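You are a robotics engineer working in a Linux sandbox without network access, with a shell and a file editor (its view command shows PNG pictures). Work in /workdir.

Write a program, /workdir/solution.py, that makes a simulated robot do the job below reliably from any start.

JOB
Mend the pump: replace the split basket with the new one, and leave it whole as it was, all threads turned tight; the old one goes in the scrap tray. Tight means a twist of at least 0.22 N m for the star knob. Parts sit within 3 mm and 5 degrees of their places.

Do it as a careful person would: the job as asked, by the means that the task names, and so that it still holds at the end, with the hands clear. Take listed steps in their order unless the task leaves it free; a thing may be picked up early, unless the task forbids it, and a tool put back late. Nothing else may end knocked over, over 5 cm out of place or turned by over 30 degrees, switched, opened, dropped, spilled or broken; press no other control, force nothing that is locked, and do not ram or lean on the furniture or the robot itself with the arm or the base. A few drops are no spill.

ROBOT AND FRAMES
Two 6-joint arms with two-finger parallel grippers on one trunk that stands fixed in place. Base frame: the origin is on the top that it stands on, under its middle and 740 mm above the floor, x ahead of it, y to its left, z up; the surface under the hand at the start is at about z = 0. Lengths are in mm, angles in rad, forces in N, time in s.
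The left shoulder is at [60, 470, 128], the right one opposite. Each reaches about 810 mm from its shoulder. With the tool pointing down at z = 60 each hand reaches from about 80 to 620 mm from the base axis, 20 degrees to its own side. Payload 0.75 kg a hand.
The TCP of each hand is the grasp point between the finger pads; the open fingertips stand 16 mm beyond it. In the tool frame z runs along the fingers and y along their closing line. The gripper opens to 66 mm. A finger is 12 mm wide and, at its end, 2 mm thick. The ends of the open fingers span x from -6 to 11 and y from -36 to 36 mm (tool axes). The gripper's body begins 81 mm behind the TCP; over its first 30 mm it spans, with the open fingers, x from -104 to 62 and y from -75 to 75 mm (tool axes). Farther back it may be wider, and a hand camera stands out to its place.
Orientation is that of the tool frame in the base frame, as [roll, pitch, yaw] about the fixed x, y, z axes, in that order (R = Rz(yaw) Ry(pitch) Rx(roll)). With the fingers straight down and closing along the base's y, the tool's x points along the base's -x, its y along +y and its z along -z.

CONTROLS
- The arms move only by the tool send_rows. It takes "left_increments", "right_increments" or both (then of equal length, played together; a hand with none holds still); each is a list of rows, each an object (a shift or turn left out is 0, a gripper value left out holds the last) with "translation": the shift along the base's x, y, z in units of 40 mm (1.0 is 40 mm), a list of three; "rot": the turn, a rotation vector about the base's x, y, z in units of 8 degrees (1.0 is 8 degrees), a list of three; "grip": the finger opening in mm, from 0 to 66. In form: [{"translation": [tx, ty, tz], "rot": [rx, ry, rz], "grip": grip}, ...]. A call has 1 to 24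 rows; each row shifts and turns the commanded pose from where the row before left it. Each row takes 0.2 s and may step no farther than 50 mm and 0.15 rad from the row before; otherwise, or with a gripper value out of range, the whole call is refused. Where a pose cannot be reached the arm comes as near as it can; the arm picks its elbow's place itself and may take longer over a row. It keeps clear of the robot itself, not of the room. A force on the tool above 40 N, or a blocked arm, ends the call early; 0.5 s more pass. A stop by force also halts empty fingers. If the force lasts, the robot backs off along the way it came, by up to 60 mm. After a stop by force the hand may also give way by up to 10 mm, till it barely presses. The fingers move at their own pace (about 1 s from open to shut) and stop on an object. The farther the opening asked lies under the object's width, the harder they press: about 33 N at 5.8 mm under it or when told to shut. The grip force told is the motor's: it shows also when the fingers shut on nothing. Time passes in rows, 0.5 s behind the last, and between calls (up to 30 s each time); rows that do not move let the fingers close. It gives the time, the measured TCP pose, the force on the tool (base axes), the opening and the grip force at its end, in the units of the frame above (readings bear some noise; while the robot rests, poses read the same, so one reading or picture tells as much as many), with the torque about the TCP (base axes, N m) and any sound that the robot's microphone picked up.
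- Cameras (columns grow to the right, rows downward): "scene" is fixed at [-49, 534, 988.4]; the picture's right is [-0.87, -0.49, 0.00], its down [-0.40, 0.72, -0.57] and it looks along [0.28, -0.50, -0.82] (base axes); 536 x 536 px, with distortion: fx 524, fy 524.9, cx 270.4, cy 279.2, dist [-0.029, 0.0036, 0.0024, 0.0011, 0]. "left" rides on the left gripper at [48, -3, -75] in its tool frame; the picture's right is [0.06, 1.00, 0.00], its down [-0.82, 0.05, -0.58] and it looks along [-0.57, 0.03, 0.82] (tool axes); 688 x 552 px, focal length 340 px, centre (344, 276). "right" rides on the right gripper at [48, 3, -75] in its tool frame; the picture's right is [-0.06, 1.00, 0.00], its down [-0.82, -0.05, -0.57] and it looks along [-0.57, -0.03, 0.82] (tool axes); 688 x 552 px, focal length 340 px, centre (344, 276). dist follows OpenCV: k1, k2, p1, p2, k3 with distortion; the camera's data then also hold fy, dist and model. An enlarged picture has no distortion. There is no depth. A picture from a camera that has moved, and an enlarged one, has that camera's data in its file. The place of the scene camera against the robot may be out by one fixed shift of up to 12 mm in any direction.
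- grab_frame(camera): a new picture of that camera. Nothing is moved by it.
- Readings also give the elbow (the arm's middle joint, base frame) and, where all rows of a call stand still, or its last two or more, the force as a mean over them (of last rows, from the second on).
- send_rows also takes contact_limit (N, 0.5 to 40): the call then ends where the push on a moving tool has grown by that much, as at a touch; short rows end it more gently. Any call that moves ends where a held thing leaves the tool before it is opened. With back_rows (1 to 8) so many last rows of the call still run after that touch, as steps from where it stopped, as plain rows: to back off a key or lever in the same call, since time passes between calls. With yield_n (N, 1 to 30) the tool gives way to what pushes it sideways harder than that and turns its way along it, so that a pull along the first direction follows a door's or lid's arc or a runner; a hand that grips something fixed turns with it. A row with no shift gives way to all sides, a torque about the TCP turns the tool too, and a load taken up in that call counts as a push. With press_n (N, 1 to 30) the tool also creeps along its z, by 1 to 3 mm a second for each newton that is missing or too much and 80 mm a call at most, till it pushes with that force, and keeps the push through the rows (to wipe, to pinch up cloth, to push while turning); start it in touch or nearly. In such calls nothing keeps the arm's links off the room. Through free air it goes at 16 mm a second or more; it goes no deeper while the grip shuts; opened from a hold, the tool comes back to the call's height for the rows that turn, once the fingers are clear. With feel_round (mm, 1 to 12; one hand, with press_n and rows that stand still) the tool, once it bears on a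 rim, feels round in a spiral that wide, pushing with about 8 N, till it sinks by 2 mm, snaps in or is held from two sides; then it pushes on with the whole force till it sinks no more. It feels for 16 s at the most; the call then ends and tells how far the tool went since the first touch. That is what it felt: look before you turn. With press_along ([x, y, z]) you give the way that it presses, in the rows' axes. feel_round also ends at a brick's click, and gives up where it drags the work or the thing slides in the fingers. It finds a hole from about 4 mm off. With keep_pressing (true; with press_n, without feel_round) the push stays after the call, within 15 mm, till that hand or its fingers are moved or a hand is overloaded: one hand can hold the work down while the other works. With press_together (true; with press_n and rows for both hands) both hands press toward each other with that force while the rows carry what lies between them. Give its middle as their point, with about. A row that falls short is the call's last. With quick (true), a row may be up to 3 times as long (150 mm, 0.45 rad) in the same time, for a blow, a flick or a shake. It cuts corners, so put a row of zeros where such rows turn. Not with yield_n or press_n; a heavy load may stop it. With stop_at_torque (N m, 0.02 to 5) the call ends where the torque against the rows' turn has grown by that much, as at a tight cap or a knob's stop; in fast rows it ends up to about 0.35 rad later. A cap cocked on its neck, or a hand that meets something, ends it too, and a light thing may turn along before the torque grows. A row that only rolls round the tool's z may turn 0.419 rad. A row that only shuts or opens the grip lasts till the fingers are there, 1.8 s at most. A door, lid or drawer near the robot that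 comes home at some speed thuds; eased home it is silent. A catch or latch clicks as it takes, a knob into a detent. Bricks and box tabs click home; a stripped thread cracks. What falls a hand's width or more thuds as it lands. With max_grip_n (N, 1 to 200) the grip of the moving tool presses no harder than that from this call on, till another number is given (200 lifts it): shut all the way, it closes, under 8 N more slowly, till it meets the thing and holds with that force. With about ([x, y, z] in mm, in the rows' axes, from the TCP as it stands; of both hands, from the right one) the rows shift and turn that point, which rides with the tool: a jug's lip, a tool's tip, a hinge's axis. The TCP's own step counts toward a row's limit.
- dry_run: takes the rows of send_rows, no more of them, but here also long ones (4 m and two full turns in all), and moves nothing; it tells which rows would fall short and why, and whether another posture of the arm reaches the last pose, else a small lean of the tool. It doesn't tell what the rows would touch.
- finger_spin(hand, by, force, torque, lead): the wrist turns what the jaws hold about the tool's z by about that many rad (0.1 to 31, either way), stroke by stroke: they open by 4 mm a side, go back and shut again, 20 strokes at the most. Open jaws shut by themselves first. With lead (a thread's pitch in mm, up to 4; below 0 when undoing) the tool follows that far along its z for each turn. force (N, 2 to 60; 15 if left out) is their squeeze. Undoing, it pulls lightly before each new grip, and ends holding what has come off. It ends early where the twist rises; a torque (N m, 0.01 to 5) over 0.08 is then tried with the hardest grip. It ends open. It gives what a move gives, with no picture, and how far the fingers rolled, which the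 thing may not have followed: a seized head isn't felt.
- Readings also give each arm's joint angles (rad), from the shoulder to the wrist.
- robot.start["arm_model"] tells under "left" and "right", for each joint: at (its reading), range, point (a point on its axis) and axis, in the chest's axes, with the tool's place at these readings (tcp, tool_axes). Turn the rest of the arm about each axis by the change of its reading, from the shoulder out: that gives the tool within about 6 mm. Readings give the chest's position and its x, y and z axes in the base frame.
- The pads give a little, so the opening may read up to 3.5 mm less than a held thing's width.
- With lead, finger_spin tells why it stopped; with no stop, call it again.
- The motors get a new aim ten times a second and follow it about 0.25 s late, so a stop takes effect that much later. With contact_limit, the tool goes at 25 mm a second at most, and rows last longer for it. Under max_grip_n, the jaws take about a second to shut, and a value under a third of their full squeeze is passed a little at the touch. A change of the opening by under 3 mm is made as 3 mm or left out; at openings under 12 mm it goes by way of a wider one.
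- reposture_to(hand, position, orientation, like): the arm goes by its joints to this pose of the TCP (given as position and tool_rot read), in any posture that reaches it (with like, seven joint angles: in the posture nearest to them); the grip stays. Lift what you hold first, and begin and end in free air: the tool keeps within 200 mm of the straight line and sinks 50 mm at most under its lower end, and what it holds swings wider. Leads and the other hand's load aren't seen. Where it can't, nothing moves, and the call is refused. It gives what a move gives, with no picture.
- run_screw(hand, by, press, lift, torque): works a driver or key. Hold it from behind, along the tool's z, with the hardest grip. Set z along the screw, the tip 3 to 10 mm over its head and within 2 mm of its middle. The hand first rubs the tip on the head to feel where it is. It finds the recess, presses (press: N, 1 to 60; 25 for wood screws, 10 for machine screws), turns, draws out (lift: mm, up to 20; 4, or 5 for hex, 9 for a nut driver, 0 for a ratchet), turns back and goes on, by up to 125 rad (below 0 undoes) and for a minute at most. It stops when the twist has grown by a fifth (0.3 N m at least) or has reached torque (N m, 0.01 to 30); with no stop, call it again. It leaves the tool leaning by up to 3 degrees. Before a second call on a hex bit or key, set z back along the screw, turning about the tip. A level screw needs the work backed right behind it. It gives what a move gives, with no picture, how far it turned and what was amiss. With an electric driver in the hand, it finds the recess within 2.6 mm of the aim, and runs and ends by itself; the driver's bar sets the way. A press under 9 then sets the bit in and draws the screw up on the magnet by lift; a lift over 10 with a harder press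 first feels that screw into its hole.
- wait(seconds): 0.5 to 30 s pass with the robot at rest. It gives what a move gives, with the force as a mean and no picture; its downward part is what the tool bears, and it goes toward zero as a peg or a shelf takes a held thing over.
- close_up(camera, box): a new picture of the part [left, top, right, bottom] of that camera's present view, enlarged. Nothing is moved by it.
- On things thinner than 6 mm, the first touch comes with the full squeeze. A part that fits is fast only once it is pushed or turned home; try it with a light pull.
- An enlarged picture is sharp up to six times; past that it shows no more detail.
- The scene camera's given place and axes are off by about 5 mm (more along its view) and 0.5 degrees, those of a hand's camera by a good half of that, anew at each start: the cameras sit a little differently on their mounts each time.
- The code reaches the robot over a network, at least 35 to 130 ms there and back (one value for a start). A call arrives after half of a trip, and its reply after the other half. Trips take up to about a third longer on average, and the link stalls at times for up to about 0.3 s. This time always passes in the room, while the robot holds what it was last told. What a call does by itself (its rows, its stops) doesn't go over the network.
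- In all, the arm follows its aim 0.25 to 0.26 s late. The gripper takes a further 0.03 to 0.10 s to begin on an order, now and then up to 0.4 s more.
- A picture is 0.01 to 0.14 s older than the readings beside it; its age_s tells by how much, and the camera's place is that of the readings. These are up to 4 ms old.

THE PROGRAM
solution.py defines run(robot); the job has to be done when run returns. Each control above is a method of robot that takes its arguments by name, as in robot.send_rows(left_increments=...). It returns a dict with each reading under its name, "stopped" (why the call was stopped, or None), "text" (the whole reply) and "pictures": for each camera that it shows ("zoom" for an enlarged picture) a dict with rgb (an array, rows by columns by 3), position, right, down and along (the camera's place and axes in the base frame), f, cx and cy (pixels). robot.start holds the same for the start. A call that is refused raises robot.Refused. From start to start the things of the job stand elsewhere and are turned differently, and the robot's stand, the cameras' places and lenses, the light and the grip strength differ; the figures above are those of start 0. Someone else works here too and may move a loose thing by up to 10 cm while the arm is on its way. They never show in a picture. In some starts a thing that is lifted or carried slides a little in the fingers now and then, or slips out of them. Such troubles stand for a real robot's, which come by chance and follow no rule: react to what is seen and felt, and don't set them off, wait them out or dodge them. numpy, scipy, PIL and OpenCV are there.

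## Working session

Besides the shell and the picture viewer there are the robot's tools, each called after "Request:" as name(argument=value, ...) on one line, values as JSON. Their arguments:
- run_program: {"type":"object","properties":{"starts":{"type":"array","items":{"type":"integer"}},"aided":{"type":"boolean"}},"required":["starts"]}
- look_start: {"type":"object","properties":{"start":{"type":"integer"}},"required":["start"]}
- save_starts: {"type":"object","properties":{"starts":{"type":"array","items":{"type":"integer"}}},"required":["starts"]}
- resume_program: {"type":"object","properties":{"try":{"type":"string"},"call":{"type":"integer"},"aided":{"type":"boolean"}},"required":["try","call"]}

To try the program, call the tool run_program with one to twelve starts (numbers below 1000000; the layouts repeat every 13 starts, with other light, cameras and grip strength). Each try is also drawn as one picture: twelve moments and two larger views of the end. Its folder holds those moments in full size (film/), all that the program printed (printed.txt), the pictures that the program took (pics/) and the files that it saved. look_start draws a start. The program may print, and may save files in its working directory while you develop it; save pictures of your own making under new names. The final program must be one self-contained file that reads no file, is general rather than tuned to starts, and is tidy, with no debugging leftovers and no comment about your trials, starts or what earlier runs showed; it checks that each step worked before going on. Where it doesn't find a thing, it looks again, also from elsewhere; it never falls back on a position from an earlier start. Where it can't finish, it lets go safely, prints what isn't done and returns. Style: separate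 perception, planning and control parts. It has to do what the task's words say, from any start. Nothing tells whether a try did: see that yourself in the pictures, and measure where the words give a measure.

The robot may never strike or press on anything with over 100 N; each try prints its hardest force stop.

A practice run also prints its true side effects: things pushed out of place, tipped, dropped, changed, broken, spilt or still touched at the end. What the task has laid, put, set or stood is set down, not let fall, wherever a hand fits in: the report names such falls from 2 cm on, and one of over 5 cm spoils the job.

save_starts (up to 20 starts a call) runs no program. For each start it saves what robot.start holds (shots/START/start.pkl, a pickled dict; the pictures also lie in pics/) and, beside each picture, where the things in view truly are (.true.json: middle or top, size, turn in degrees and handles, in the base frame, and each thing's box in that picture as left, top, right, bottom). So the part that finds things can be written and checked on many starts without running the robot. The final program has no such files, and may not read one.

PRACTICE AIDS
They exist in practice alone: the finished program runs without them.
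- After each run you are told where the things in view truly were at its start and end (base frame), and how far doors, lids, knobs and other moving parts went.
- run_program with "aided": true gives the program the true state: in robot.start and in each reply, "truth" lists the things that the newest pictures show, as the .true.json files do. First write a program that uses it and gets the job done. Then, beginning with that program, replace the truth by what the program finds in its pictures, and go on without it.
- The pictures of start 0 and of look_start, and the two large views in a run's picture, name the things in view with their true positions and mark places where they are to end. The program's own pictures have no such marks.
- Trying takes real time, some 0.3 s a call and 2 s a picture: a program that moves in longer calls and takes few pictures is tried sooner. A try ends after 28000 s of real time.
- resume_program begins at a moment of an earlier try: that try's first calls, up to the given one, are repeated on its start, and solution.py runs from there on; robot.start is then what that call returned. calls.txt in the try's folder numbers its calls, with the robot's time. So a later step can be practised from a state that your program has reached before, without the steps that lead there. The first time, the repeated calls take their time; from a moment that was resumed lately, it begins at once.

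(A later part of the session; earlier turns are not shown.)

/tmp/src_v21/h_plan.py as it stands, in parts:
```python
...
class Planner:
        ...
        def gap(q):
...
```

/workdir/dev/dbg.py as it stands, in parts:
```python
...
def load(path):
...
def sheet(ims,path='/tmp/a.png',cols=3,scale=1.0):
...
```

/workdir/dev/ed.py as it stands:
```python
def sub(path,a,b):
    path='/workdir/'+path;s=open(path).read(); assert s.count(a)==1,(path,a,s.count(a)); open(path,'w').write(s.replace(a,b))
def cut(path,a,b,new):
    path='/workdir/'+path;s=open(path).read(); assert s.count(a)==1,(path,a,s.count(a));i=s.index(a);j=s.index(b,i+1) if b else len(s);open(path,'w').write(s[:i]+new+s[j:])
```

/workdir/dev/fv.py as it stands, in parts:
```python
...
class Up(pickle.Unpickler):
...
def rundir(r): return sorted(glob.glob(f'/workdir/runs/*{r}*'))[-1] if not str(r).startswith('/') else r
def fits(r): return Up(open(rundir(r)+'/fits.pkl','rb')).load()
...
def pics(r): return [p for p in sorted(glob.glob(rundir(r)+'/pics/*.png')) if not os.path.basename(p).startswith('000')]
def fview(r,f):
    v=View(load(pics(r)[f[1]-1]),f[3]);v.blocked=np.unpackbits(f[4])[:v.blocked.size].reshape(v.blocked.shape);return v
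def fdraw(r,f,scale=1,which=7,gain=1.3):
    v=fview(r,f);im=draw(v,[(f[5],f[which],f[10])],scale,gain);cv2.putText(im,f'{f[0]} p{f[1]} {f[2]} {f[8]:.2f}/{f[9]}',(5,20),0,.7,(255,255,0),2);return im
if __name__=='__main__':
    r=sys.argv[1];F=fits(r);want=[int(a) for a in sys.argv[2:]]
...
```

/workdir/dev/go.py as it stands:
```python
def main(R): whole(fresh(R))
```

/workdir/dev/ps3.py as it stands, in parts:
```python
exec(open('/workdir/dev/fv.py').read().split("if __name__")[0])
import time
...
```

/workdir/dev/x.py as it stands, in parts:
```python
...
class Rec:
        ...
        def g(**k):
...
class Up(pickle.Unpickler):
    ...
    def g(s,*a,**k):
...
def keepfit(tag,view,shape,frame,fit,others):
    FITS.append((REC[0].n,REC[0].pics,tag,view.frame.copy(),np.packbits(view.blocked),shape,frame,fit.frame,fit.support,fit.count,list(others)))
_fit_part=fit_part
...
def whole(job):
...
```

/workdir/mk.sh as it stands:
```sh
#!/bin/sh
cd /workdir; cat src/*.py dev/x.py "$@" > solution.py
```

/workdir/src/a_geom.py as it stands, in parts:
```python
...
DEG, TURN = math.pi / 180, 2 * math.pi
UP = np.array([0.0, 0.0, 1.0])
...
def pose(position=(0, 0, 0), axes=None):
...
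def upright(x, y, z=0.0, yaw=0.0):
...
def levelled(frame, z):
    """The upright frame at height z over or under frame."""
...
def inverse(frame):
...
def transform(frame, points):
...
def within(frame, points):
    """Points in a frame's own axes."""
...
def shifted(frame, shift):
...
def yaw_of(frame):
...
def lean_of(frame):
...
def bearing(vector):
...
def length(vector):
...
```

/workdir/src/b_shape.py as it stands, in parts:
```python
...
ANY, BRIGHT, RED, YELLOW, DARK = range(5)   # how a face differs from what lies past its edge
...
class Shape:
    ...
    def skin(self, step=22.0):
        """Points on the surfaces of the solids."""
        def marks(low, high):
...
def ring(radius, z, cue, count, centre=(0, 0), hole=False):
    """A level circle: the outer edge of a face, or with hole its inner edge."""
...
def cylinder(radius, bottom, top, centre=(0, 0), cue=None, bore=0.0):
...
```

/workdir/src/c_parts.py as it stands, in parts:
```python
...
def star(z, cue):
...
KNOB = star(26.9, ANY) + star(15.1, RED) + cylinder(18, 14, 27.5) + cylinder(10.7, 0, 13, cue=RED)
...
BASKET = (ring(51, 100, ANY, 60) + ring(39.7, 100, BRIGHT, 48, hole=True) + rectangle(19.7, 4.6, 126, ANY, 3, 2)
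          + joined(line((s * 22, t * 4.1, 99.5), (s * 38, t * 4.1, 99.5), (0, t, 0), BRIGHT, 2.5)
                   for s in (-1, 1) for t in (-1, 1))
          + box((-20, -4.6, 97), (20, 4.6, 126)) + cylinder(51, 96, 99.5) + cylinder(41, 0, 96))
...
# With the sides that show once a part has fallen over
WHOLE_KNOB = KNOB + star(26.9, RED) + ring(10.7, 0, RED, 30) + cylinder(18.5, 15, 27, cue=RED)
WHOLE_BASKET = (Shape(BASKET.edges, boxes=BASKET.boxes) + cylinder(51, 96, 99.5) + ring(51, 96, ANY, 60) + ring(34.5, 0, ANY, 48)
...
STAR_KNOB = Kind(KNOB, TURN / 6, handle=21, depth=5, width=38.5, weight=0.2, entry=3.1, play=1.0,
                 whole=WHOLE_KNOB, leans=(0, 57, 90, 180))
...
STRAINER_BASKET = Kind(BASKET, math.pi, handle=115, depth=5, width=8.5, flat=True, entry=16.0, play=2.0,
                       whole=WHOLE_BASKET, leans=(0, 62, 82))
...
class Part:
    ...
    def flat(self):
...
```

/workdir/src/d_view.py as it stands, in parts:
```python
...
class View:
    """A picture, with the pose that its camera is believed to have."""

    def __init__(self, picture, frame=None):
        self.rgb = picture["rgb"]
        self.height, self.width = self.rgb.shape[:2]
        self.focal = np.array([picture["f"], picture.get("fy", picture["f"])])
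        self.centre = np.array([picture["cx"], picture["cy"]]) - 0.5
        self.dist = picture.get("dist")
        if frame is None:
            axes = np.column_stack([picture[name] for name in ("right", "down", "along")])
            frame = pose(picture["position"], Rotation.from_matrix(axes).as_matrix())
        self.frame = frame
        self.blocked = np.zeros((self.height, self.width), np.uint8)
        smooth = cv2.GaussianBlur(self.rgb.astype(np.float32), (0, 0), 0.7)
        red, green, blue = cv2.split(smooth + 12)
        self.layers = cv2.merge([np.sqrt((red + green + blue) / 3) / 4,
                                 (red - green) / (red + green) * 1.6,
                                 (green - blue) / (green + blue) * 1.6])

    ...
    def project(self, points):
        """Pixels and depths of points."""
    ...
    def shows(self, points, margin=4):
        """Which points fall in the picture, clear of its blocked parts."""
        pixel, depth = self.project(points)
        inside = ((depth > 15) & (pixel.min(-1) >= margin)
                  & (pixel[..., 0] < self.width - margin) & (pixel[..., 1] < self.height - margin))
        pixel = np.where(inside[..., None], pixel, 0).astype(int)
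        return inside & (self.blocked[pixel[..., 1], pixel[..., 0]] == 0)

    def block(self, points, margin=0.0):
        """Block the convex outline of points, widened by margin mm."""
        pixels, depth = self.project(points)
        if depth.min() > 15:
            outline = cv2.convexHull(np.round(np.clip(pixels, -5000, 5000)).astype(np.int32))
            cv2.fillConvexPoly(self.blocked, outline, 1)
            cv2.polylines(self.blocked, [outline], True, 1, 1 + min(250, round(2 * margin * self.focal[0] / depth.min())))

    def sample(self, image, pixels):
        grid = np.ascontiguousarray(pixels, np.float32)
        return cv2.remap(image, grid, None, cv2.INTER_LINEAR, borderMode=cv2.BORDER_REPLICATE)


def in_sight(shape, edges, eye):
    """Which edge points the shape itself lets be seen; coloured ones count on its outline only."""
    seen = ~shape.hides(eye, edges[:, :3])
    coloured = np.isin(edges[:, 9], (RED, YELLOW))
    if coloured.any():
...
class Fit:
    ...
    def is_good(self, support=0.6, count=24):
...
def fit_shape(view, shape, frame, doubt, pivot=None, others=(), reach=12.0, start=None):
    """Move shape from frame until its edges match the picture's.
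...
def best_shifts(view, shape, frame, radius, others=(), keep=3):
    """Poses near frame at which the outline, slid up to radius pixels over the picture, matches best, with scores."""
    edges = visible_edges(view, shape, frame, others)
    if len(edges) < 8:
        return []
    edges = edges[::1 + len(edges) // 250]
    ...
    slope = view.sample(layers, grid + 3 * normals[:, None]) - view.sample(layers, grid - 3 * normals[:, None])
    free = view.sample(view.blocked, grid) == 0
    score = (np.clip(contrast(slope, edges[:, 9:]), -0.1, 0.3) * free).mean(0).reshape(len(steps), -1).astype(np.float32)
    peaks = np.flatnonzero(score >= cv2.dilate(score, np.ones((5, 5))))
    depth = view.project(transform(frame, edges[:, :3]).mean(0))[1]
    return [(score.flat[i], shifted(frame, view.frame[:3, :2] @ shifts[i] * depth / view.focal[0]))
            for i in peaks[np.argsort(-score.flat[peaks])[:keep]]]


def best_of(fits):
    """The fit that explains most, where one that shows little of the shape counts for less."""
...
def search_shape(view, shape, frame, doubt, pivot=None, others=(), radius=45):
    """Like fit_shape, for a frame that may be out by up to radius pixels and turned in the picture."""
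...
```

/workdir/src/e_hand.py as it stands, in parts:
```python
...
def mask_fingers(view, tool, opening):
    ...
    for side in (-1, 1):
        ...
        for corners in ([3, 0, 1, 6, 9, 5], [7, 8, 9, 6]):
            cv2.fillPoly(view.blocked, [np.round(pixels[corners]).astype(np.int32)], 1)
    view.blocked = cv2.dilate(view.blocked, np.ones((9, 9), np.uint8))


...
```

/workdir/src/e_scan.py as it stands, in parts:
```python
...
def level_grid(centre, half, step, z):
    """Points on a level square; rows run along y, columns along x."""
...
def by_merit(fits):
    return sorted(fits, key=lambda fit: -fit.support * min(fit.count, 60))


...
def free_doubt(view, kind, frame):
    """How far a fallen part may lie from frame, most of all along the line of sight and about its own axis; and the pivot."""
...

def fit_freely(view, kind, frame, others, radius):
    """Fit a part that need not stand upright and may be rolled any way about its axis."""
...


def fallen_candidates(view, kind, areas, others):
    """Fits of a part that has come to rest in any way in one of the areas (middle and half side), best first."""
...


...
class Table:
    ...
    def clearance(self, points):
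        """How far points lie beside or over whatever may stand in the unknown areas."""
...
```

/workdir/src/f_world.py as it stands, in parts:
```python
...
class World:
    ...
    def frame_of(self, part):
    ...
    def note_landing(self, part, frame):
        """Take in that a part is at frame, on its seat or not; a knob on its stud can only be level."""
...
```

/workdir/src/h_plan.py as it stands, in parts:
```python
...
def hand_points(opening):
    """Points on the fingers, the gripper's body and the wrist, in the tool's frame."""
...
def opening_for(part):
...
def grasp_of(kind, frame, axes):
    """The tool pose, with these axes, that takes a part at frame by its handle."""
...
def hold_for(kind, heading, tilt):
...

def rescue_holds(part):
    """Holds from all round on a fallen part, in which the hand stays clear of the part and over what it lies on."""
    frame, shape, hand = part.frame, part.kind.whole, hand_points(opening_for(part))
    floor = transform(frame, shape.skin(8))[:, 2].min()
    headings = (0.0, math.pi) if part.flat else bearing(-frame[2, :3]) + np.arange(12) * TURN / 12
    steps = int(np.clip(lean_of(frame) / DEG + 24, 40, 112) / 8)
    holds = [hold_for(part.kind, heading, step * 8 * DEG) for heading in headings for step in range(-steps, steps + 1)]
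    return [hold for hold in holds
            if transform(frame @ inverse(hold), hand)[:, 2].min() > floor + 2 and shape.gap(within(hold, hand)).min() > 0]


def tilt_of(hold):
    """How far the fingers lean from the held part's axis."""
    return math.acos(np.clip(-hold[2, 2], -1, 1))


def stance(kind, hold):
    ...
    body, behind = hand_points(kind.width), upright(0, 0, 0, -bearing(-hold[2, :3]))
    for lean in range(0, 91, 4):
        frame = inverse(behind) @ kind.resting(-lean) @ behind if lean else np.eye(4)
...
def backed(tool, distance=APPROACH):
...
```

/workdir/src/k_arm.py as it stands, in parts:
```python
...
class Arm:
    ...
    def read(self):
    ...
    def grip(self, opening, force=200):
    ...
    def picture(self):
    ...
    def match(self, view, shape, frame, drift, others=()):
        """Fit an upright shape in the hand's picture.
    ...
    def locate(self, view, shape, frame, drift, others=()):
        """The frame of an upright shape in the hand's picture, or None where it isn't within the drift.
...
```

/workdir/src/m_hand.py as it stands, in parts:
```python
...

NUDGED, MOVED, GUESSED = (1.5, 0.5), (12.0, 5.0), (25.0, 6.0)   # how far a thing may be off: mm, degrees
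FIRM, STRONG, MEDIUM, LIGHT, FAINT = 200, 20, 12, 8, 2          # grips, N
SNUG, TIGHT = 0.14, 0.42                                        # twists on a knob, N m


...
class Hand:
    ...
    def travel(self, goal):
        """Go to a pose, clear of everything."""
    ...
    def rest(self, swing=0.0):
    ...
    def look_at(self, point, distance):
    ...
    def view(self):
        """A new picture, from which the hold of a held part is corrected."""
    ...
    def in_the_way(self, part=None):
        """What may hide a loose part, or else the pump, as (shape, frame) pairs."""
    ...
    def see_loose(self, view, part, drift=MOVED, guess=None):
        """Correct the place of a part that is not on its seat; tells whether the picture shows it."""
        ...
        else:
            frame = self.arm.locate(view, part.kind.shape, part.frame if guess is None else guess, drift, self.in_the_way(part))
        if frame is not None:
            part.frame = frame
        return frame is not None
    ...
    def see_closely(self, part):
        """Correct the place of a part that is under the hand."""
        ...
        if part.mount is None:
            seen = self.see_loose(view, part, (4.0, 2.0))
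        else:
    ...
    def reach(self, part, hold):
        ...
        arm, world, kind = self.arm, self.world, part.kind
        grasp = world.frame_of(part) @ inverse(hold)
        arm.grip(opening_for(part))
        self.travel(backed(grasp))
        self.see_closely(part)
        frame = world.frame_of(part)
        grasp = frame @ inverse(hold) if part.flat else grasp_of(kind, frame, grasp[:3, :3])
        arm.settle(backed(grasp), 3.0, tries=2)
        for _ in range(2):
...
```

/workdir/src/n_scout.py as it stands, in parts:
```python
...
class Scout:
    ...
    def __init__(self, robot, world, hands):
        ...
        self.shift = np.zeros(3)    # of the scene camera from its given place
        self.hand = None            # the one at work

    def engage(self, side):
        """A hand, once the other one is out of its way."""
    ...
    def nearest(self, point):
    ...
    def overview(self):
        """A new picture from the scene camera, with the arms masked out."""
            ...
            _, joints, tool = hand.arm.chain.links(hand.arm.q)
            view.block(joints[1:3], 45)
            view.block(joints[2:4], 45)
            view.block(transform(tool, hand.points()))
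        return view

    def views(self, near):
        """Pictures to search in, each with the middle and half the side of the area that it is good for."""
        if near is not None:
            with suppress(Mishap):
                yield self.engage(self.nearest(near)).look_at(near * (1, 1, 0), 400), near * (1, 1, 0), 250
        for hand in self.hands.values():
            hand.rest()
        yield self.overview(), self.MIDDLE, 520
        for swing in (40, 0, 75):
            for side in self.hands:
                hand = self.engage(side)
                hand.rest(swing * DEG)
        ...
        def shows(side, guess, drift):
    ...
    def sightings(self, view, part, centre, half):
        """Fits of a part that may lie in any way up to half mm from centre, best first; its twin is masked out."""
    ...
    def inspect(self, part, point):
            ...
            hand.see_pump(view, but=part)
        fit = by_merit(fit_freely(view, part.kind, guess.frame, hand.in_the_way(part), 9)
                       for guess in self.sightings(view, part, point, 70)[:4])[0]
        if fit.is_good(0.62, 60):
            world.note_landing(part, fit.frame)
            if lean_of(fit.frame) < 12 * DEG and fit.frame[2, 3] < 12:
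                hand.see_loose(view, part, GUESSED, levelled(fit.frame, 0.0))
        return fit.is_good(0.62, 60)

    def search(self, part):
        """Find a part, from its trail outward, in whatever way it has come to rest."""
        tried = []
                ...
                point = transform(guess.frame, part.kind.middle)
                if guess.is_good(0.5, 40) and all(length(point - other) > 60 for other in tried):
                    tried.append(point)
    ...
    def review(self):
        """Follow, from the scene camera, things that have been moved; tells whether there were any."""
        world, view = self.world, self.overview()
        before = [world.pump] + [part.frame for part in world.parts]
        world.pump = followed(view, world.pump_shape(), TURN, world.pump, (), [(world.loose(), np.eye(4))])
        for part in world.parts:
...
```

View /tmp/a.png

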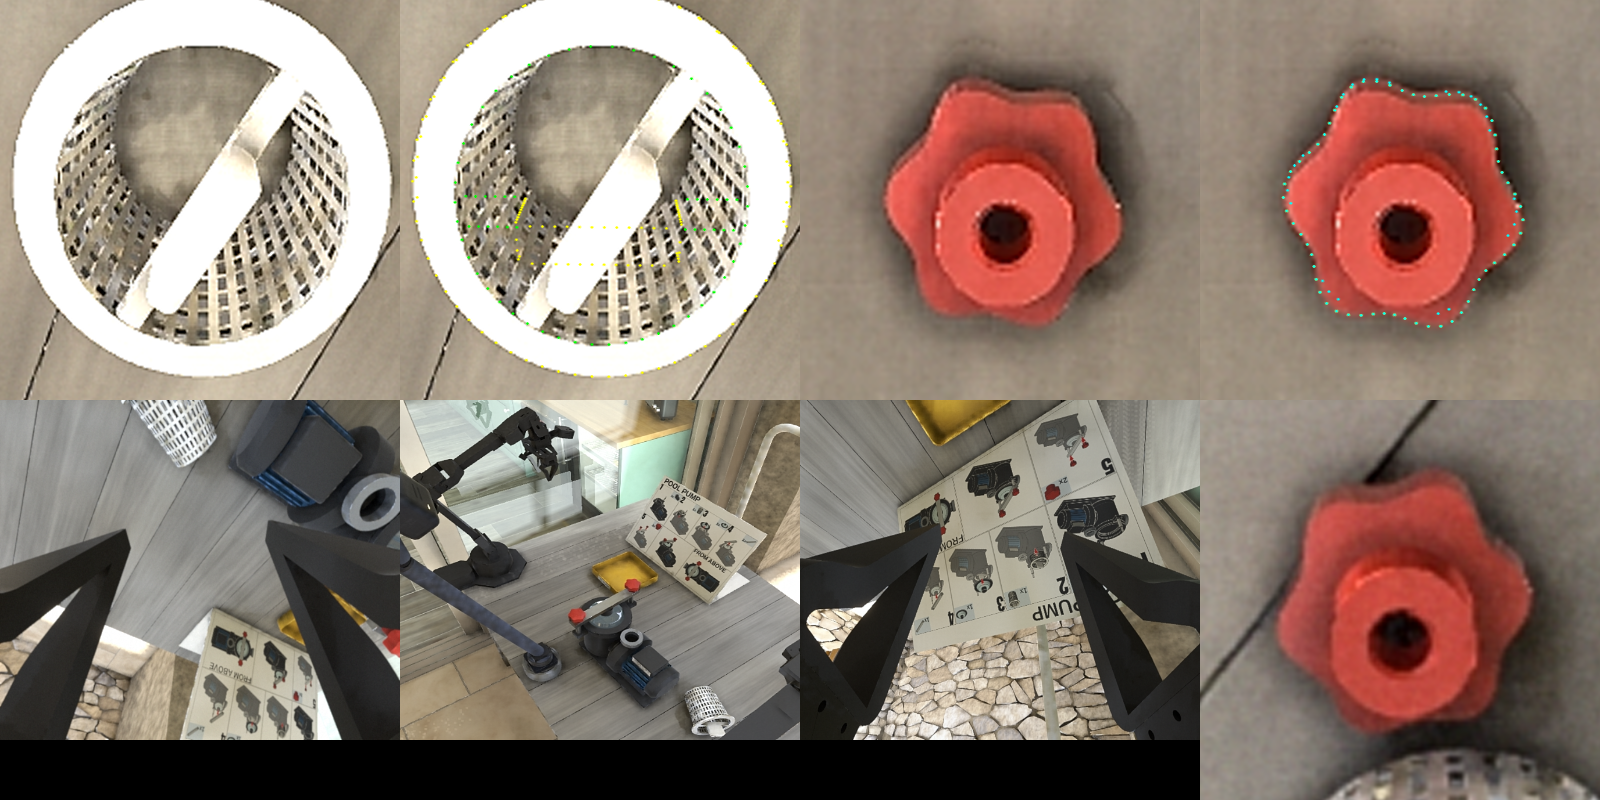

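```bash
cd /workdir && python3 - <<'E'
exec(open('dev/ed.py').read())
sub('src/c_parts.py','WHOLE_KNOB = KNOB + star(26.9, RED) + ring(10.7, 0, RED, 30) + cylinder(18.5, 15, 27, cue=RED)',
 'WHOLE_KNOB = (KNOB + star(26.9, RED) + ring(10.7, 0, RED, 30) + ring(4.2, 0, BRIGHT, 24, hole=True)\n              + cylinder(18.5, 15, 27, cue=RED))')
cut('src/e_scan.py','def fit_freely(','def fallen_candidates','''def lightness(view, points):
    return view.sample(view.layers, view.project(points)[0])[..., 0]


def handle_turn(view, frame):
    """The turn about its axis that lays the handle of a standing basket, which is light throughout, on the one in the picture."""
    spine = [(x, y, 126 if abs(x) < 20 else 100) for x in range(-36, 37, 3) for y in (-2, 0, 2)]
    turns = [upright(0, 0, 0, turn * DEG) for turn in range(-90, 90, 2)]
    points = np.array([transform(frame @ turn, spine) for turn in turns])
    light = np.where(view.shows(points), lightness(view, points), np.median(lightness(view, points)))
    return turns[np.argmax(np.percentile(light, 20, axis=1) + light.mean(1))]


def shows_bore(view, frame):
    """Whether what looks like the top of a knob has the dark bore of its underside in it."""
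    light = lightness(view, transform(frame, level_grid((0, 0), 7, 1, 27)))
    return light.min() < 0.7 * np.median(light)


def fit_freely(view, kind, frame, others, radius):
    """Fit a part that need not stand upright and may be rolled any way about its axis."""
    rolls = {STAR_KNOB: (0, -20, 20), STRAINER_BASKET: (0, -30, 30, -60, 60, 90)}.get(kind, (0,))
    fit = best_of([search_shape(view, kind.whole, frame @ upright(0, 0, 0, roll * DEG), *free_doubt(view, kind, frame), others, radius)
                   for roll in rolls])
    if lean_of(fit.frame) < 30 * DEG and kind is STRAINER_BASKET:
        return fit_shape(view, kind.whole, fit.frame @ handle_turn(view, fit.frame), *free_doubt(view, kind, frame), others, 4)
    if lean_of(fit.frame) < 30 * DEG and kind is STAR_KNOB and shows_bore(view, fit.frame):
        fit.support = 0.0
    return fit


''')
sub('src/m_hand.py','''        else:
            frame = self.arm.locate(view, part.kind.shape, part.frame if guess is None else guess, drift, self.in_the_way(part))
''','''        else:
            frame, others = part.frame if guess is None else guess, self.in_the_way(part)
            if part.kind is STRAINER_BASKET and drift != SET_DOWN:
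                frame = frame @ handle_turn(view, self.arm.match(view, BASKET, frame, drift, others)[0].frame)
            frame = self.arm.locate(view, part.kind.shape, frame, drift, others)
''')
sub('src/m_hand.py','''NUDGED, MOVED, GUESSED = (1.5, 0.5), (12.0, 5.0), (25.0, 6.0)   # how far a thing may be off: mm, degrees
FIRM, STRONG, MEDIUM, LIGHT, FAINT = 200, 20, 12, 8, 2          # grips, N
SNUG, TIGHT = 0.14, 0.42                                        # twists on a knob, N m
''','''NUDGED, SET_DOWN, MOVED, GUESSED = (1.5, 0.5), (4, 2), (12, 5), (25, 6)     # how far a thing may be off: mm, degrees
FIRM, STRONG, MEDIUM, LIGHT, FAINT = 200, 20, 12, 8, 2                      # grips, N
SNUG, TIGHT = 0.14, 0.42                                                    # twists on a knob, N m
''')
sub('src/m_hand.py','seen = self.see_loose(view, part, (4.0, 2.0))','seen = self.see_loose(view, part, SET_DOWN)')
sub('src/m_hand.py','''        grasp = world.frame_of(part) @ inverse(hold)
        arm.grip(opening_for(part))
        self.travel(backed(grasp))
        self.see_closely(part)
        frame = world.frame_of(part)
        grasp = frame @ inverse(hold) if part.flat else grasp_of(kind, frame, grasp[:3, :3])
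''','''        before = world.frame_of(part)
        arm.grip(opening_for(part))
        self.travel(backed(before @ inverse(hold)))
        self.see_closely(part)
        frame = world.frame_of(part)
        shift = transform(frame, UP * kind.handle) - transform(before, UP * kind.handle)
        grasp = frame @ inverse(hold) if part.flat else shifted(before @ inverse(hold), shift)
''')
cut('src/h_plan.py','def rescue_holds(part):','def tilt_of(','''def rescue_holds(part):
    """Holds from all round on a fallen part, in which the hand stays clear of the part and, by the fingertips if need be, over what it lies on."""
    frame, shape, hand = part.frame, part.kind.whole, hand_points(opening_for(part))
    floor = transform(frame, shape.skin(8))[:, 2].min()
    steps = int(np.clip(lean_of(frame) / DEG + 24, 40, 176) / 8)
    for heading in (0.0, math.pi) if part.flat else bearing(-frame[2, :3]) + np.arange(12) * TURN / 12:
        for step in range(-steps, steps + 1):
            holds = [shifted(hold_for(part.kind, heading, step * 8 * DEG), UP * back) for back in range(0, 15 - part.kind.depth, 3)]
            yield from [hold for hold in holds if transform(frame @ inverse(hold), hand)[:, 2].min() > floor + 1.5
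                        and shape.gap(within(hold, hand)).min() > 0][:1]


''')
sub('src/h_plan.py','for lean in range(0, 91, 4):','for lean in range(0, 121, 4):')
sub('src/n_scout.py','''        self.hand = None            # the one at work
''','''        self.hand = None            # the one at work
        self.reviewed = None        # the overview in which things were last checked
''')
sub('src/n_scout.py','''    def views(self, near):
        """Pictures to search in, each with the middle and half the side of the area that it is good for."""
        if near is not None:
            with suppress(Mishap):
                yield self.engage(self.nearest(near)).look_at(near * (1, 1, 0), 400), near * (1, 1, 0), 250
        for hand in self.hands.values():
            hand.rest()
        yield self.overview(), self.MIDDLE, 520
''','''    def views(self, near):
        """Pictures to search in, each with the middle and half the side of the area that it is good for."""
        if near is not None:
            with suppress(Mishap):
                yield self.engage(self.nearest(near)).look_at(near * (1, 1, 0), 400), near * (1, 1, 0), 250
        for hand in self.hands.values():
            hand.rest()
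        if self.reviewed is not None:
            yield self.overview().changed_since(self.reviewed), self.MIDDLE, 520
        yield self.overview(), self.MIDDLE, 520
''')
sub('src/n_scout.py','''        world, view = self.world, self.overview()
        before = [world.pump]''','''        world, view = self.world, self.overview()
        self.reviewed = view
        before = [world.pump]''')
sub('src/d_view.py','''    def sample(self, image, pixels):''','''    def changed_since(self, earlier):
        """This view, with all blocked that looks as it did in an earlier one from the same place."""
        unlike = (np.linalg.norm(cv2.blur(self.layers - earlier.layers, (3, 3)), axis=-1) > 0.25) | (earlier.blocked > 0)
        unlike = cv2.morphologyEx((unlike & (self.blocked == 0)).astype(np.uint8), cv2.MORPH_OPEN, np.ones((3, 3)))
        self.blocked |= 1 - cv2.dilate(unlike, np.ones((19, 19)))
        return self

    def sample(self, image, pixels):''')
sub('src/n_scout.py','''                if guess.is_good(0.5, 40) and all(length(point - other) > 60 for other in tried):''',
'''                if guess.is_good(0.45, 40) and self.world.table.clearance(point) > -30 and all(length(point - other) > 60 for other in tried):''')
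E
cat > /tmp/q2.py <<'E'
exec(open('/workdir/dev/fv.py').read().split("if __name__")[0])
def brief(f): return np.r_[f[:3,3],math.degrees(yaw_of(f)),math.degrees(lean_of(f))].round(0)
r='029_start83';P=pics(r)
sc=[i+1 for i,p in enumerate(P) if 'scene' in p and i<36];print(sc[-4:])
n,J=Up(open(sorted(glob.glob(rundir(r)+'/ck/*mishap*'))[1],'rb')).load();W=J.world;W.new.frame=None
a,b=View(load(P[sc[-2]-1])),View(load(P[35]))
for v in (a,b): v.frame=shifted(v.frame,J.scout.shift)
def show(v,tag):
    print(tag,[('%.2f/%d'%(g.support,g.count),brief(g.frame@pose(W.new.kind.middle))) for g in J.scout.sightings(v,W.new,J.scout.MIDDLE,520)[:8]])
show(b,'plain');b.changed_since(a);show(b,'changed')
sheet([a.rgb,b.rgb,(b.rgb*(1-.75*b.blocked[...,None])).astype(np.uint8)])
E
python3 /tmp/q2.py
```

```text
[17, 24, 28, 36]
plain [('0.79/286', array([ 252., -365.,   52.,  178.,   82.])), ('0.57/238', array([78., -4., 55., 88., 61.])), ('0.56/177', array([281.,  47., 215.,  17.,  83.])), ('0.53/259', array([ -7., -33.,  60.,  95.,  11.])), ('0.53/135', array([234.,  81., 111.,  20.,  63.])), ('0.53/255', array([525., 167.,  64., -74.,  60.])), ('0.51/296', array([592., 161.,  47., 149.,  83.])), ('0.49/196', array([262.,  18., 233., 109.,  65.]))]
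changed [('0.79/286', array([ 252., -365.,   52.,  178.,   82.])), ('0.69/238', array([ 230., -301.,   60., -111.,   62.])), ('0.63/282', array([ 229., -368.,   55.,  163.,   59.])), ('0.62/251', array([ 228., -354.,   65.,   37.,    3.])), ('0.61/293', array([ 259., -354.,   41.,   92.,   78.])), ('0.57/278', array([ 238., -353.,   65., -154.,   63.])), ('0.56/227', array([ 195., -364.,   57.,   61.,    7.])), ('0.52/255', array([ 223., -341.,   62.,  161.,    3.]))]
```

View /tmp/a.png

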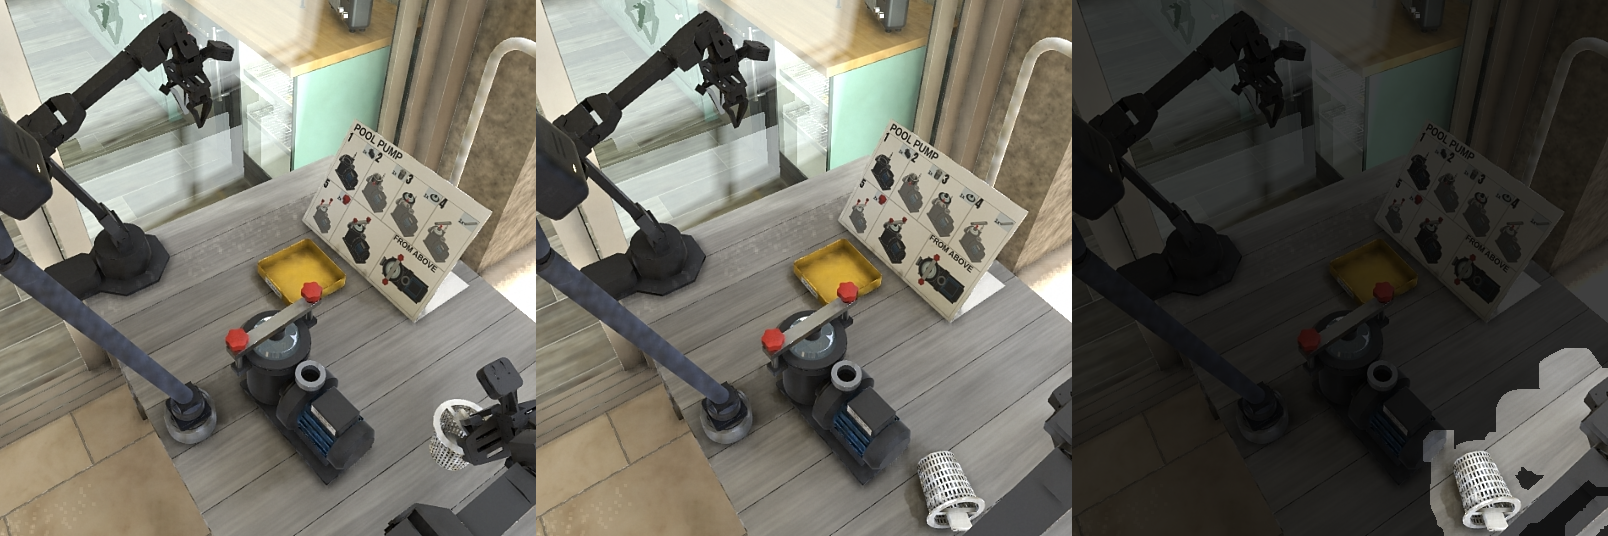

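```bash
cd /workdir && cat >> /tmp/q2.py <<'E'
L=pickle.load(open(rundir(r)+'/log.pkl','rb'));rep=[l for l in L if l[0]==105][0][3]
for h in J.hands.values(): h.arm.reply=rep;h.part=None
class F:
    def grab_frame(s,camera): return {'pictures':{'scene':load(P[35])}}
J.scout.robot=F();v=J.scout.overview();show(v,'masked')
sheet([(v.rgb*(1-.6*v.blocked[...,None])).astype(np.uint8)])
E
python3 /tmp/q2.py | tail -1 | cut -c1-300
```

```text
masked [('0.57/238', array([78., -4., 55., 88., 61.])), ('0.56/177', array([281.,  47., 215.,  17.,  83.])), ('0.53/259', array([ -7., -33.,  60.,  95.,  11.])), ('0.53/135', array([234.,  81., 111.,  20.,  63.])), ('0.53/255', array([525., 167.,  64., -74.,  60.])), ('0.51/296', array([592., 161., 
```

View /tmp/a.png

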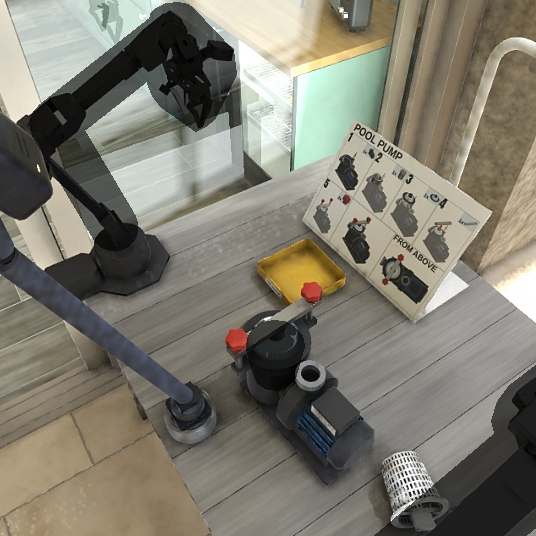

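```bash
cd /workdir && grep -n "blocked" src/*.py dev/x.py dev/fv.py dev/dv.py dev/sc.py dev/drops.py | cut -c1-150; python3 - <<'E'
exec(open('dev/ed.py').read())
sub('src/d_view.py','''    """A picture, with the pose that its camera is believed to have."""
''','''    """A picture, with the pose that its camera is believed to have."""

    FAR = 1e5
''')
sub('src/d_view.py','''        self.blocked = np.zeros((self.height, self.width), np.uint8)
''','''        self.cover = np.full((self.height, self.width), self.FAR, np.float32)   # the depth past which things are blocked from view
''')
sub('src/d_view.py','''        return inside & (self.blocked[pixel[..., 1], pixel[..., 0]] == 0)
''','''        return inside & (depth < self.cover[pixel[..., 1], pixel[..., 0]])
''')
cut('src/d_view.py','    def block(self, points','    def sample(self','''    def block(self, points, margin=0.0):
        """Block what lies behind the convex outline of points, widened by margin mm."""
        pixels, depth = self.project(points)
        if depth.min() > 15:
            outline = cv2.convexHull(np.round(np.clip(pixels, -5000, 5000)).astype(np.int32))
            cover = cv2.fillConvexPoly(self.cover.copy(), outline, depth.min() - margin)
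            cv2.polylines(cover, [outline], True, depth.min() - margin, 1 + min(250, round(2 * margin * self.focal[0] / depth.min())))
            self.cover = np.minimum(self.cover, cover)

    def changed_since(self, earlier):
        """This view, with all blocked that looks as it did in an earlier one from the same place."""
        unlike = np.linalg.norm(cv2.blur(self.layers - earlier.layers, (3, 3)), axis=-1) > 0.25
        unlike = cv2.morphologyEx(unlike.astype(np.uint8), cv2.MORPH_OPEN, np.ones((3, 3)))
        self.cover *= cv2.dilate(unlike, np.ones((19, 19)))
        return self

''')
sub('src/d_view.py','''    free = view.sample(view.blocked, grid) == 0
''','''    depth = view.project(transform(frame, edges[:, :3]).mean(0))[1]
    free = view.sample(view.cover, grid) > depth
''')
sub('src/d_view.py','''    depth = view.project(transform(frame, edges[:, :3]).mean(0))[1]
    return [(score.flat[i]''','''    return [(score.flat[i]''')
sub('src/e_hand.py','''            cv2.fillPoly(view.blocked, [np.round(pixels[corners]).astype(np.int32)], 1)
    view.blocked = cv2.dilate(view.blocked, np.ones((9, 9), np.uint8))''','''            cv2.fillPoly(view.cover, [np.round(pixels[corners]).astype(np.int32)], 0)
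    view.cover = cv2.erode(view.cover, np.ones((9, 9)))''')
sub('src/n_scout.py','''            view.block(joints[1:3], 45)
            view.block(joints[2:4], 45)
''','''            marks = np.vstack([np.linspace(joints[1], joints[2], 7), np.linspace(joints[2], joints[3], 7)])
            for first in range(len(marks) - 1):
                view.block(marks[first:first + 2], 45)
''')
sub('dev/x.py','np.packbits(view.blocked)','np.packbits(view.cover<400)')
sub('dev/fv.py','v.blocked=np.unpackbits(f[4])[:v.blocked.size].reshape(v.blocked.shape);return v','v.cover*=1-np.unpackbits(f[4])[:v.cover.size].reshape(v.cover.shape);return v')
E
sed -i 's/b.rgb\*(1-.75\*b.blocked\[...,None\])/b.rgb*(1-.75*(b.cover<1)[...,None])/; s/v.blocked\[...,None\]/(v.cover<1200)[...,None]/' /tmp/q2.py; python3 /tmp/q2.py | cut -c1-200
cat > /tmp/q3.py <<'E'
exec(open('/workdir/dev/fv.py').read().split("if __name__")[0])
import time
def brief(f): return np.r_[f[:3,3],math.degrees(yaw_of(f)),math.degrees(lean_of(f))].round(0)
for r in ('029_start78','029_start81','029_start83','029_start84','029_start87','029_start89'):
    for f in fits(r):
        if f[2]=='match' and f[5] is BASKET and f[9]>100:
            v=fview(r,f);t=handle_turn(v,f[7]);print('%d:%.0f'%(f[1],yaw_of(t)/DEG),end=' ')
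    print()
    for f in fits(r):
        if f[2] in('free','match') and len(f[5].cylinders) in(2,3) and not f[5].boxes and lean_of(f[7])<.5 and f[8]>.5:
            v=fview(r,f);l=lightness(v,transform(f[7],level_grid((0,0),7,1,27)));print('k%d:%.2f'%(f[1],l.min()/np.median(l)),end=' ')
    print()
E
python3 /tmp/q3.py
```

```text
src/b_shape.py:62:            blocked = enter < leave
src/b_shape.py:65:                blocked &= (enter < near) | (far < leave)
src/b_shape.py:66:            hidden |= blocked
src/d_view.py:20:        self.blocked = np.zeros((self.height, self.width), np.uint8)
src/d_view.py:46:        """Which points fall in the picture, clear of its blocked parts."""
src/d_view.py:51:        return inside & (self.blocked[pixel[..., 1], pixel[..., 0]] == 0)
src/d_view.py:58:            cv2.fillConvexPoly(self.blocked, outline, 1)
src/d_view.py:59:            cv2.polylines(self.blocked, [outline], True, 1, 1 + min(250, round(2 * margin * self.focal[0] / depth.min())))
src/d_view.py:62:        """This view, with all blocked that looks as it did in an earlier one from the same place."""
src/d_view.py:63:        unlike = (np.linalg.norm(cv2.blur(self.layers - earlier.layers, (3, 3)), axis=-1) > 0.25) | (earlier.blocked > 0)
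src/d_view.py:64:        unlike = cv2.morphologyEx((unlike & (self.blocked == 0)).astype(np.uint8), cv2.MORPH_OPEN, np.ones((3, 3)))
src/d_view.py:65:        self.blocked |= 1 - cv2.dilate(unlike, np.ones((19, 19)))
src/d_view.py:194:    free = view.sample(view.blocked, grid) == 0
src/e_hand.py:24:            cv2.fillPoly(view.blocked, [np.round(pixels[corners]).astype(np.int32)], 1)
src/e_hand.py:25:    view.blocked = cv2.dilate(view.blocked, np.ones((9, 9), np.uint8))
src/k_arm.py:120:                    raise Failure(f"the {self.side} arm is blocked")
dev/x.py:76:    FITS.append((REC[0].n,REC[0].pics,tag,view.frame.copy(),np.packbits(view.blocked),shape,frame,fit.frame,fit.support,fit.count,list(oth
dev/fv.py:11:    v=View(load(pics(r)[f[1]-1]),f[3]);v.blocked=np.unpackbits(f[4])[:v.blocked.size].reshape(v.blocked.shape);return v
dev/dv.py:10:    v.blocked=np.unpackbits(d['blocked'])[:v.blocked.size].reshape(v.blocked.shape);return v
dev/drops.py:10:    VIEWS.append(dict(drop=drop,tag=tag,name=part.name,png=cv2.imencode('.png',view.rgb)[1],focal=view.focal,centre=view.centre,dist=v
[17, 24, 28, 36]
plain [('0.79/286', array([ 252., -365.,   52.,  178.,   82.])), ('0.57/238', array([78., -4., 55., 88., 61.])), ('0.56/232', array([ 110., -136.,  220.,   82.,   83.])), ('0.55/173', array([ 143., -1
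changed [('0.79/286', array([ 252., -365.,   52.,  178.,   82.])), ('0.69/238', array([ 230., -301.,   60., -111.,   62.])), ('0.63/282', array([ 229., -368.,   55.,  163.,   59.])), ('0.62/251', arra
masked [('0.57/238', array([78., -4., 55., 88., 61.])), ('0.56/232', array([ 110., -136.,  220.,   82.,   83.])), ('0.55/173', array([ 143., -105.,  116.,   33.,    2.])), ('0.54/278', array([157., -9
8:2 19:0 20:2 23:48 24:46 25:42 
k36:0.96 k37:0.96 k38:0.97 k49:0.96 k49:0.95 k49:0.97 k49:0.96 k50:0.95 k51:0.97 k54:0.49 k54:0.49 
8:0 19:0 20:-2 23:0 24:0 25:2 41:0 
k52:0.94 k53:0.97 k54:0.94 k57:0.95 k57:0.95 k57:0.95 k58:0.96 k59:0.96 k62:0.44 k62:0.44 
8:0 19:0 20:0 31:2 32:-2 33:0 
k67:0.98 k68:0.97 k69:0.95 
8:0 19:0 20:2 23:0 24:0 25:0 28:2 
k38:0.93 k39:0.96 
8:0 19:0 20:-2 23:0 24:0 25:-2 
k56:0.95 k57:0.96 k58:0.94 
8:0 19:0 20:2 23:0 24:0 25:2 28:0 
k38:0.94 k39:0.95 k40:0.94 
```

```bash
cd /workdir && sed -i "s/show(v,'masked')/v.changed_since(a);show(v,'masked')/" /tmp/q2.py && python3 /tmp/q2.py | tail -1 | cut -c1-400; grep -E "^  (7[89]|8[0-9]) " runs/029_start87/notes.txt | cut -c1-200
```

```text
masked [('0.70/209', array([ 223., -340.,   61.,    1.,   63.])), ('0.69/238', array([ 230., -301.,   60., -111.,   62.])), ('0.60/249', array([ 244., -307.,   58., -132.,   59.])), ('0.57/274', array([ 270., -333.,   45.,   85.,   83.])), ('0.56/226', array([ 223., -344.,   63.,  174.,    5.])), ('0.55/170', array([ 183., -339.,   64.,   75.,    6.])), ('0.55/209', array([ 248., -335.,   41.,  -1
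  78  # TRACK new basket
  78   # SEARCH new basket
  79    swept right 1 p [ 403.1 -169.3  305.5] [ 1.   2.8  0.2  0.2 -0.6 -0.2] F [0.5, 0.4, 0.3] tw 0.01 w 65.9 0.1
  80    sightings [ 464.3 -117.9    0. ] 250 pic 27 0.84/70 [232.1  13.   98.9  93.9  82.8] | 0.83/207 [352.1 -50.2  43.6 157.   81.2] | 0.70/63 [235.2  -6.9  95.7  93.9  81.1]
  81      swept right 1 p [ 300.1 -469.9  344.4] [-0.   0.2 -0.6 -0.3  0.1 -0. ] F [-0.3, -0.5, 0.5] tw -0.01 w 65.9 0.0
  82     swept left 1 p [210.4  73.1 344.3] [-1.1  5.4  5.8 -0.5 -0.2 -0.2] F [-1.6, 2.8, -2.0] tw 0.04 w 65.9 0.0
  83      match left (1.5, 0.5) 0.91/286 [ 0.4 -0.3  0.2 -0.  -0.1  0.3] pic 28
  83     ->  [185.3  84.7   0.  -89.2   0. ] err [-3.1 -1.5  1.3 -1.4  1.2 -0.3]
  83     sightings [232.1  13.   98.9] 70 pic 28 0.70/77 [ 283.8    9.9   45.5 -130.7   84.6] | 0.64/140 [297.9  -7.7  63.  144.    1. ] | 0.61/153 [294.7   8.5  63.1 -53.1  61.9]
  83     fit free 0.77/82 [  0.6  -7.2   2.1  18.6 -50.3  -0.3] pic 28
  83     fit free 0.69/121 [ 3.5  7.8 -7.9 -4.   1.1 66.4] pic 28
  83     fit free 0.68/158 [-11.1   5.9  -7.2  35.  -71.6  38.7] pic 28
  83     fit free 0.78/46 [ -0.6  -0.4  -0.4 -29.3  -5.4  -3.3] pic 28
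  83    INSPECT True fallen
  83    new basket believed [284.4   2.7  47.6  11.5  84.4] true [([351.0, -49.0, 46.0], -11.0, 82)]
  83  new basket believed [284.4   2.7  47.6  11.5  84.4] true [([351.0, -49.0, 46.0], -11.0, 82)]
  83  ===== new basket table t 189.0 real 243
  84    plan right tilt -48 cost 61 None
  84    # find new basket
  85      swept left 1 p [299.  471.4 345.7] [-1.1  1.5  0.7  0.1 -0.8  0.1] F [0.4, 0.4, -0.6] tw -0.02 w 65.9 0.0
  86     swept right 1 p [292.2 -78.  249.7] [ 1.3  0.1  0.5  0.2 -0.1 -0.1] F [2.2, 1.9, 1.6] tw 0.04 w 65.9 0.1
  87     fit free 0.46/277 [ 24.9 -15.4   2.8 -19.7  47.7   2.8] pic 30
  87     # SEARCH new basket
  88       swept right 1 p [ 301.4 -471.5  345.3] [ 1.3 -1.4  0.3 -0.2 -0.1 -0.4] F [-0.2, -1.2, 0.3] tw -0.03 w 65.9 0.1
  89      swept left 1 p [240.3 114.1 315.6] [-0.2  2.   4.3 -0.4 -0.  -0.4] F [0.1, -0.6, -0.1] tw -0.01 w 65.9 0.0
```

```bash
cd /workdir && python3 - <<'E'
exec(open('dev/ed.py').read())
sub('src/e_scan.py','''    return sorted(fits, key=lambda fit: -fit.support * min(fit.count, 60))''','''    return sorted(fits, key=lambda fit: -fit.support ** 3 * math.sqrt(fit.count))''')
cut('src/n_scout.py','''        fit = by_merit(fit_freely(''','''    def search(self''','''        fit = by_merit(fit_freely(view, part.kind, guess.frame, hand.in_the_way(part), 9)
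                       for guess in self.sightings(view, part, point, 100)[:4])[0]
        if not fit.is_good(0.62, 0.3 * len(part.kind.whole.edges)):
            return False
        world.note_landing(part, fit.frame)
        if lean_of(fit.frame) < 12 * DEG and fit.frame[2, 3] < 12:
            hand.see_loose(view, part, GUESSED, levelled(fit.frame, 0.0))
        return True

''')
E
cat dev/sc.py | cut -c1-220; cat /tmp/v5.py | cut -c1-220; cat dev/dv.py | cut -c1-200
```

```text
import sys,glob,time
src=sys.argv[1]
for _f in sorted(glob.glob(f'/workdir/{src}/*.py'))+['/workdir/dev/dbg.py']: exec(compile(open(_f).read(),_f,'exec'))
for s in sorted(map(int,os.listdir('shots'))):
    st=pickle.load(open(f'shots/{s}/start.pkl','rb'));v=View(st['pictures']['scene']);W=World();out=[]
    for side in('left','right'):
        ch=Chain(st,side);tool=pose(st[side+'_position'],Rotation.from_euler('xyz',st[side+'_tool_rot']).as_matrix())
        _,j,tool=ch.links(ch.angles(tool));v.block(j[1:3],45);v.block(j[2:4],45);v.block(transform(tool,hand_points(66)))
    T=truth(s);names=[t['name'] for t in T]
    for name,shape,per in(('strainer lid',W.pump_shape(),TURN),('new basket',BASKET,math.pi),('scrap tray',TRAY,TURN/4)):
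        t0=time.time();F=candidates(v,shape,per,np.array([200.,0,0]),520)
        if name not in names: out.append(f'{name[:5]} n/a');continue
        tr=truth(s,name);e=[length((f.frame-tr)[:2,3]) for f in F]
        k=[i for i,x in enumerate(e) if x<45]
        out.append('%s %s %.0fs'%(name[:5],('#%d %.2f/%d e%.0f'%(k[0],F[k[0]].support,F[k[0]].count,e[k[0]]) if k else 'MISS'),time.time()-t0))
    print(s,' | '.join(out),flush=True)
exec(open('/workdir/dev/dv.py').read())
import time
tags=sys.argv[2].split(',')
for d in dviews():
    t=d['truth']
    if t and sys.argv[1] in d['name']+'*' and t['centre'][2]>0 and d['tag'] in tags:
        v=mkview(d);W,p=mkworld(d);k=p.kind;c=np.array(t['centre']);t0=time.time()
        if not v.shows(c,10): print(d['run'],d['name'],d['tag'],'not in view');continue
        for tw in W.twins(p): v.block(transform(tw,k.shape.skin()),3)
        centre,half={'scene':(np.array([200.,0,0]),520),'400':(p.trail,250)}.get(d['tag'],(c+[15,-10,0],50))
        others=[(W.things(p),np.eye(4))]
        F=fallen_candidates(v,k,W.landing_areas(p,centre,half),others)
        if half==50: F=by_merit(fit_freely(v,k,f.frame,others,9) for f in F[:4])
        print(d['run'],d['name'],d['tag'],c,t['tilt'],'%.0fs'%(time.time()-t0),' | '.join('%.2f/%d l%.0f %s'%(g.support,g.count,lean_of(g.frame)/DEG,','.join(map(str,np.round(transform(g.frame,k.middle)-c).astype(int))))
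exec(open('/workdir/dev/fv.py').read().split("if __name__")[0])
def dviews(pat='028'):
    out=[]
    for f in sorted(glob.glob(f'/workdir/runs/{pat}*/views.pkl')):
        for d in pickle.load(open(f,'rb')): d['run']=f.split('start')[1].split('/')[0];out.append(d)
    return out
def mkview(d):
    rgb=cv2.imdecode(d['png'],1)
    v=View(dict(rgb=rgb,f=d['focal'][0],fy=d['focal'][1],cx=d['centre'][0]+.5,cy=d['centre'][1]+.5,dist=d['dist']),d['frame'].copy())
    v.blocked=np.unpackbits(d['blocked'])[:v.blocked.size].reshape(v.blocked.shape);return v
def mkworld(d):
    W=World();W.pump=d['pump']
    for p,(m,f) in zip(W.parts,d['parts']): p.mount,p.frame=m,f
    W.table.bare=np.unpackbits(d['bare'])[:W.table.bare.size].reshape(W.table.bare.shape)>0;W.table.depth=W.table.depths(W.table.bare)
    part=W.parts[d['index']];part.trail=d['trail'];return W,part
def crop(v,im,c,r,size=300):
    p,depth=v.project(np.array(c,float));k=im.shape[0]/v.height;h=r*v.focal[0]/depth*k;s=size/2/h
    return cv2.warpAffine(im,np.array([[s,0,size/2-s*(p[0]+.5)*k],[0,s,size/2-s*(p[1]+.5)*k]]),(size,size),flags=cv2.INTER_AREA if s<1 else cv2.INTER_CUBIC)
def grid(ims,cols,path='/tmp/m.png'):
    ims=ims+[np.zeros_like(ims[0])]*(-len(ims)%cols)
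    cv2.imwrite(path,np.vstack([np.hstack(ims[i:i+cols]) for i in range(0,len(ims),cols)])[...,::-1])
```

```bash
cd /workdir && sed -i 's/v.blocked=np.unpackbits(d\[.blocked.\])\[:v.blocked.size\].reshape(v.blocked.shape)/v.cover*=1-np.unpackbits(d["blocked"])[:v.cover.size].reshape(v.cover.shape)/' dev/dv.py && timeout 500 python3 dev/sc.py src | cut -c1-130 && ./mk.sh dev/go.py
```

```text
0 strai #0 0.89/395 e9 3s | new b #0 0.99/157 e7 1s | scrap #0 0.86/116 e10 0s
1 strai #0 0.83/408 e4 4s | new b #0 1.00/139 e6 1s | scrap #0 0.92/78 e8 1s
2 strai #0 0.89/308 e7 4s | new b MISS 1s | scrap #0 0.83/76 e7 1s
3 strai #0 0.85/398 e14 2s | new b #0 0.99/158 e18 0s | scrap #0 0.96/96 e18 0s
4 strai #0 0.86/405 e5 3s | new b #0 0.97/159 e5 1s | scrap #0 0.55/76 e8 0s
5 strai #0 0.91/399 e12 3s | new b #0 0.98/153 e11 1s | scrap #0 0.94/96 e20 0s
6 strai #0 0.91/403 e15 3s | new b #0 0.91/150 e18 1s | scrap #0 0.82/96 e9 0s
7 strai #0 0.86/401 e8 2s | new b #0 0.99/160 e5 1s | scrap #0 0.77/78 e8 0s
8 strai #0 0.89/403 e4 3s | new b #0 0.98/160 e5 1s | scrap #0 0.84/73 e8 0s
9 strai #0 0.89/404 e27 2s | new b #0 0.97/157 e33 0s | scrap #0 0.92/53 e35 0s
10 strai #0 0.93/396 e8 3s | new b #0 0.97/160 e8 1s | scrap #0 0.76/76 e6 0s
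11 strai #0 0.83/420 e19 2s | new b #0 0.95/150 e21 0s | scrap #0 0.77/66 e23 0s
12 strai #0 0.81/428 e23 2s | new b #0 0.96/154 e23 0s | scrap #0 0.66/76 e34 0s
13 strai #0 0.93/397 e16 3s | new b #0 0.90/156 e21 1s | scrap #0 0.90/29 e22 0s
14 strai #0 0.87/395 e1 2s | new b #0 0.94/156 e1 0s | scrap #0 0.75/32 e39 0s
15 strai #0 0.90/410 e13 3s | new b #0 0.99/160 e12 1s | scrap #0 0.83/78 e8 1s
21 strai #0 0.86/419 e15 3s | new b #0 0.90/152 e8 1s | scrap #0 0.84/76 e20 0s
24 strai #0 0.85/408 e4 2s | new b #0 0.91/152 e12 0s | scrap #0 0.87/61 e16 0s
26 strai #0 0.93/395 e12 3s | new b #0 0.93/155 e19 1s | scrap #0 0.93/29 e11 0s
34 strai #0 0.83/436 e5 3s | new b #0 0.61/153 e2 1s | scrap #0 0.53/80 e9 0s
47 strai #0 0.84/418 e12 3s | new b #0 0.64/140 e10 1s | scrap #0 0.61/79 e11 0s
```

```bash
cd /workdir && sed 's/sorted(map(int,os.listdir(.shots.)))/[2]/' dev/sc.py > /tmp/sc2.py && python3 /tmp/sc2.py bak/src_029 | cut -c1-130
```

```text
2 strai #0 0.89/308 e7 4s | new b MISS 1s | scrap #0 0.83/76 e7 1s
```

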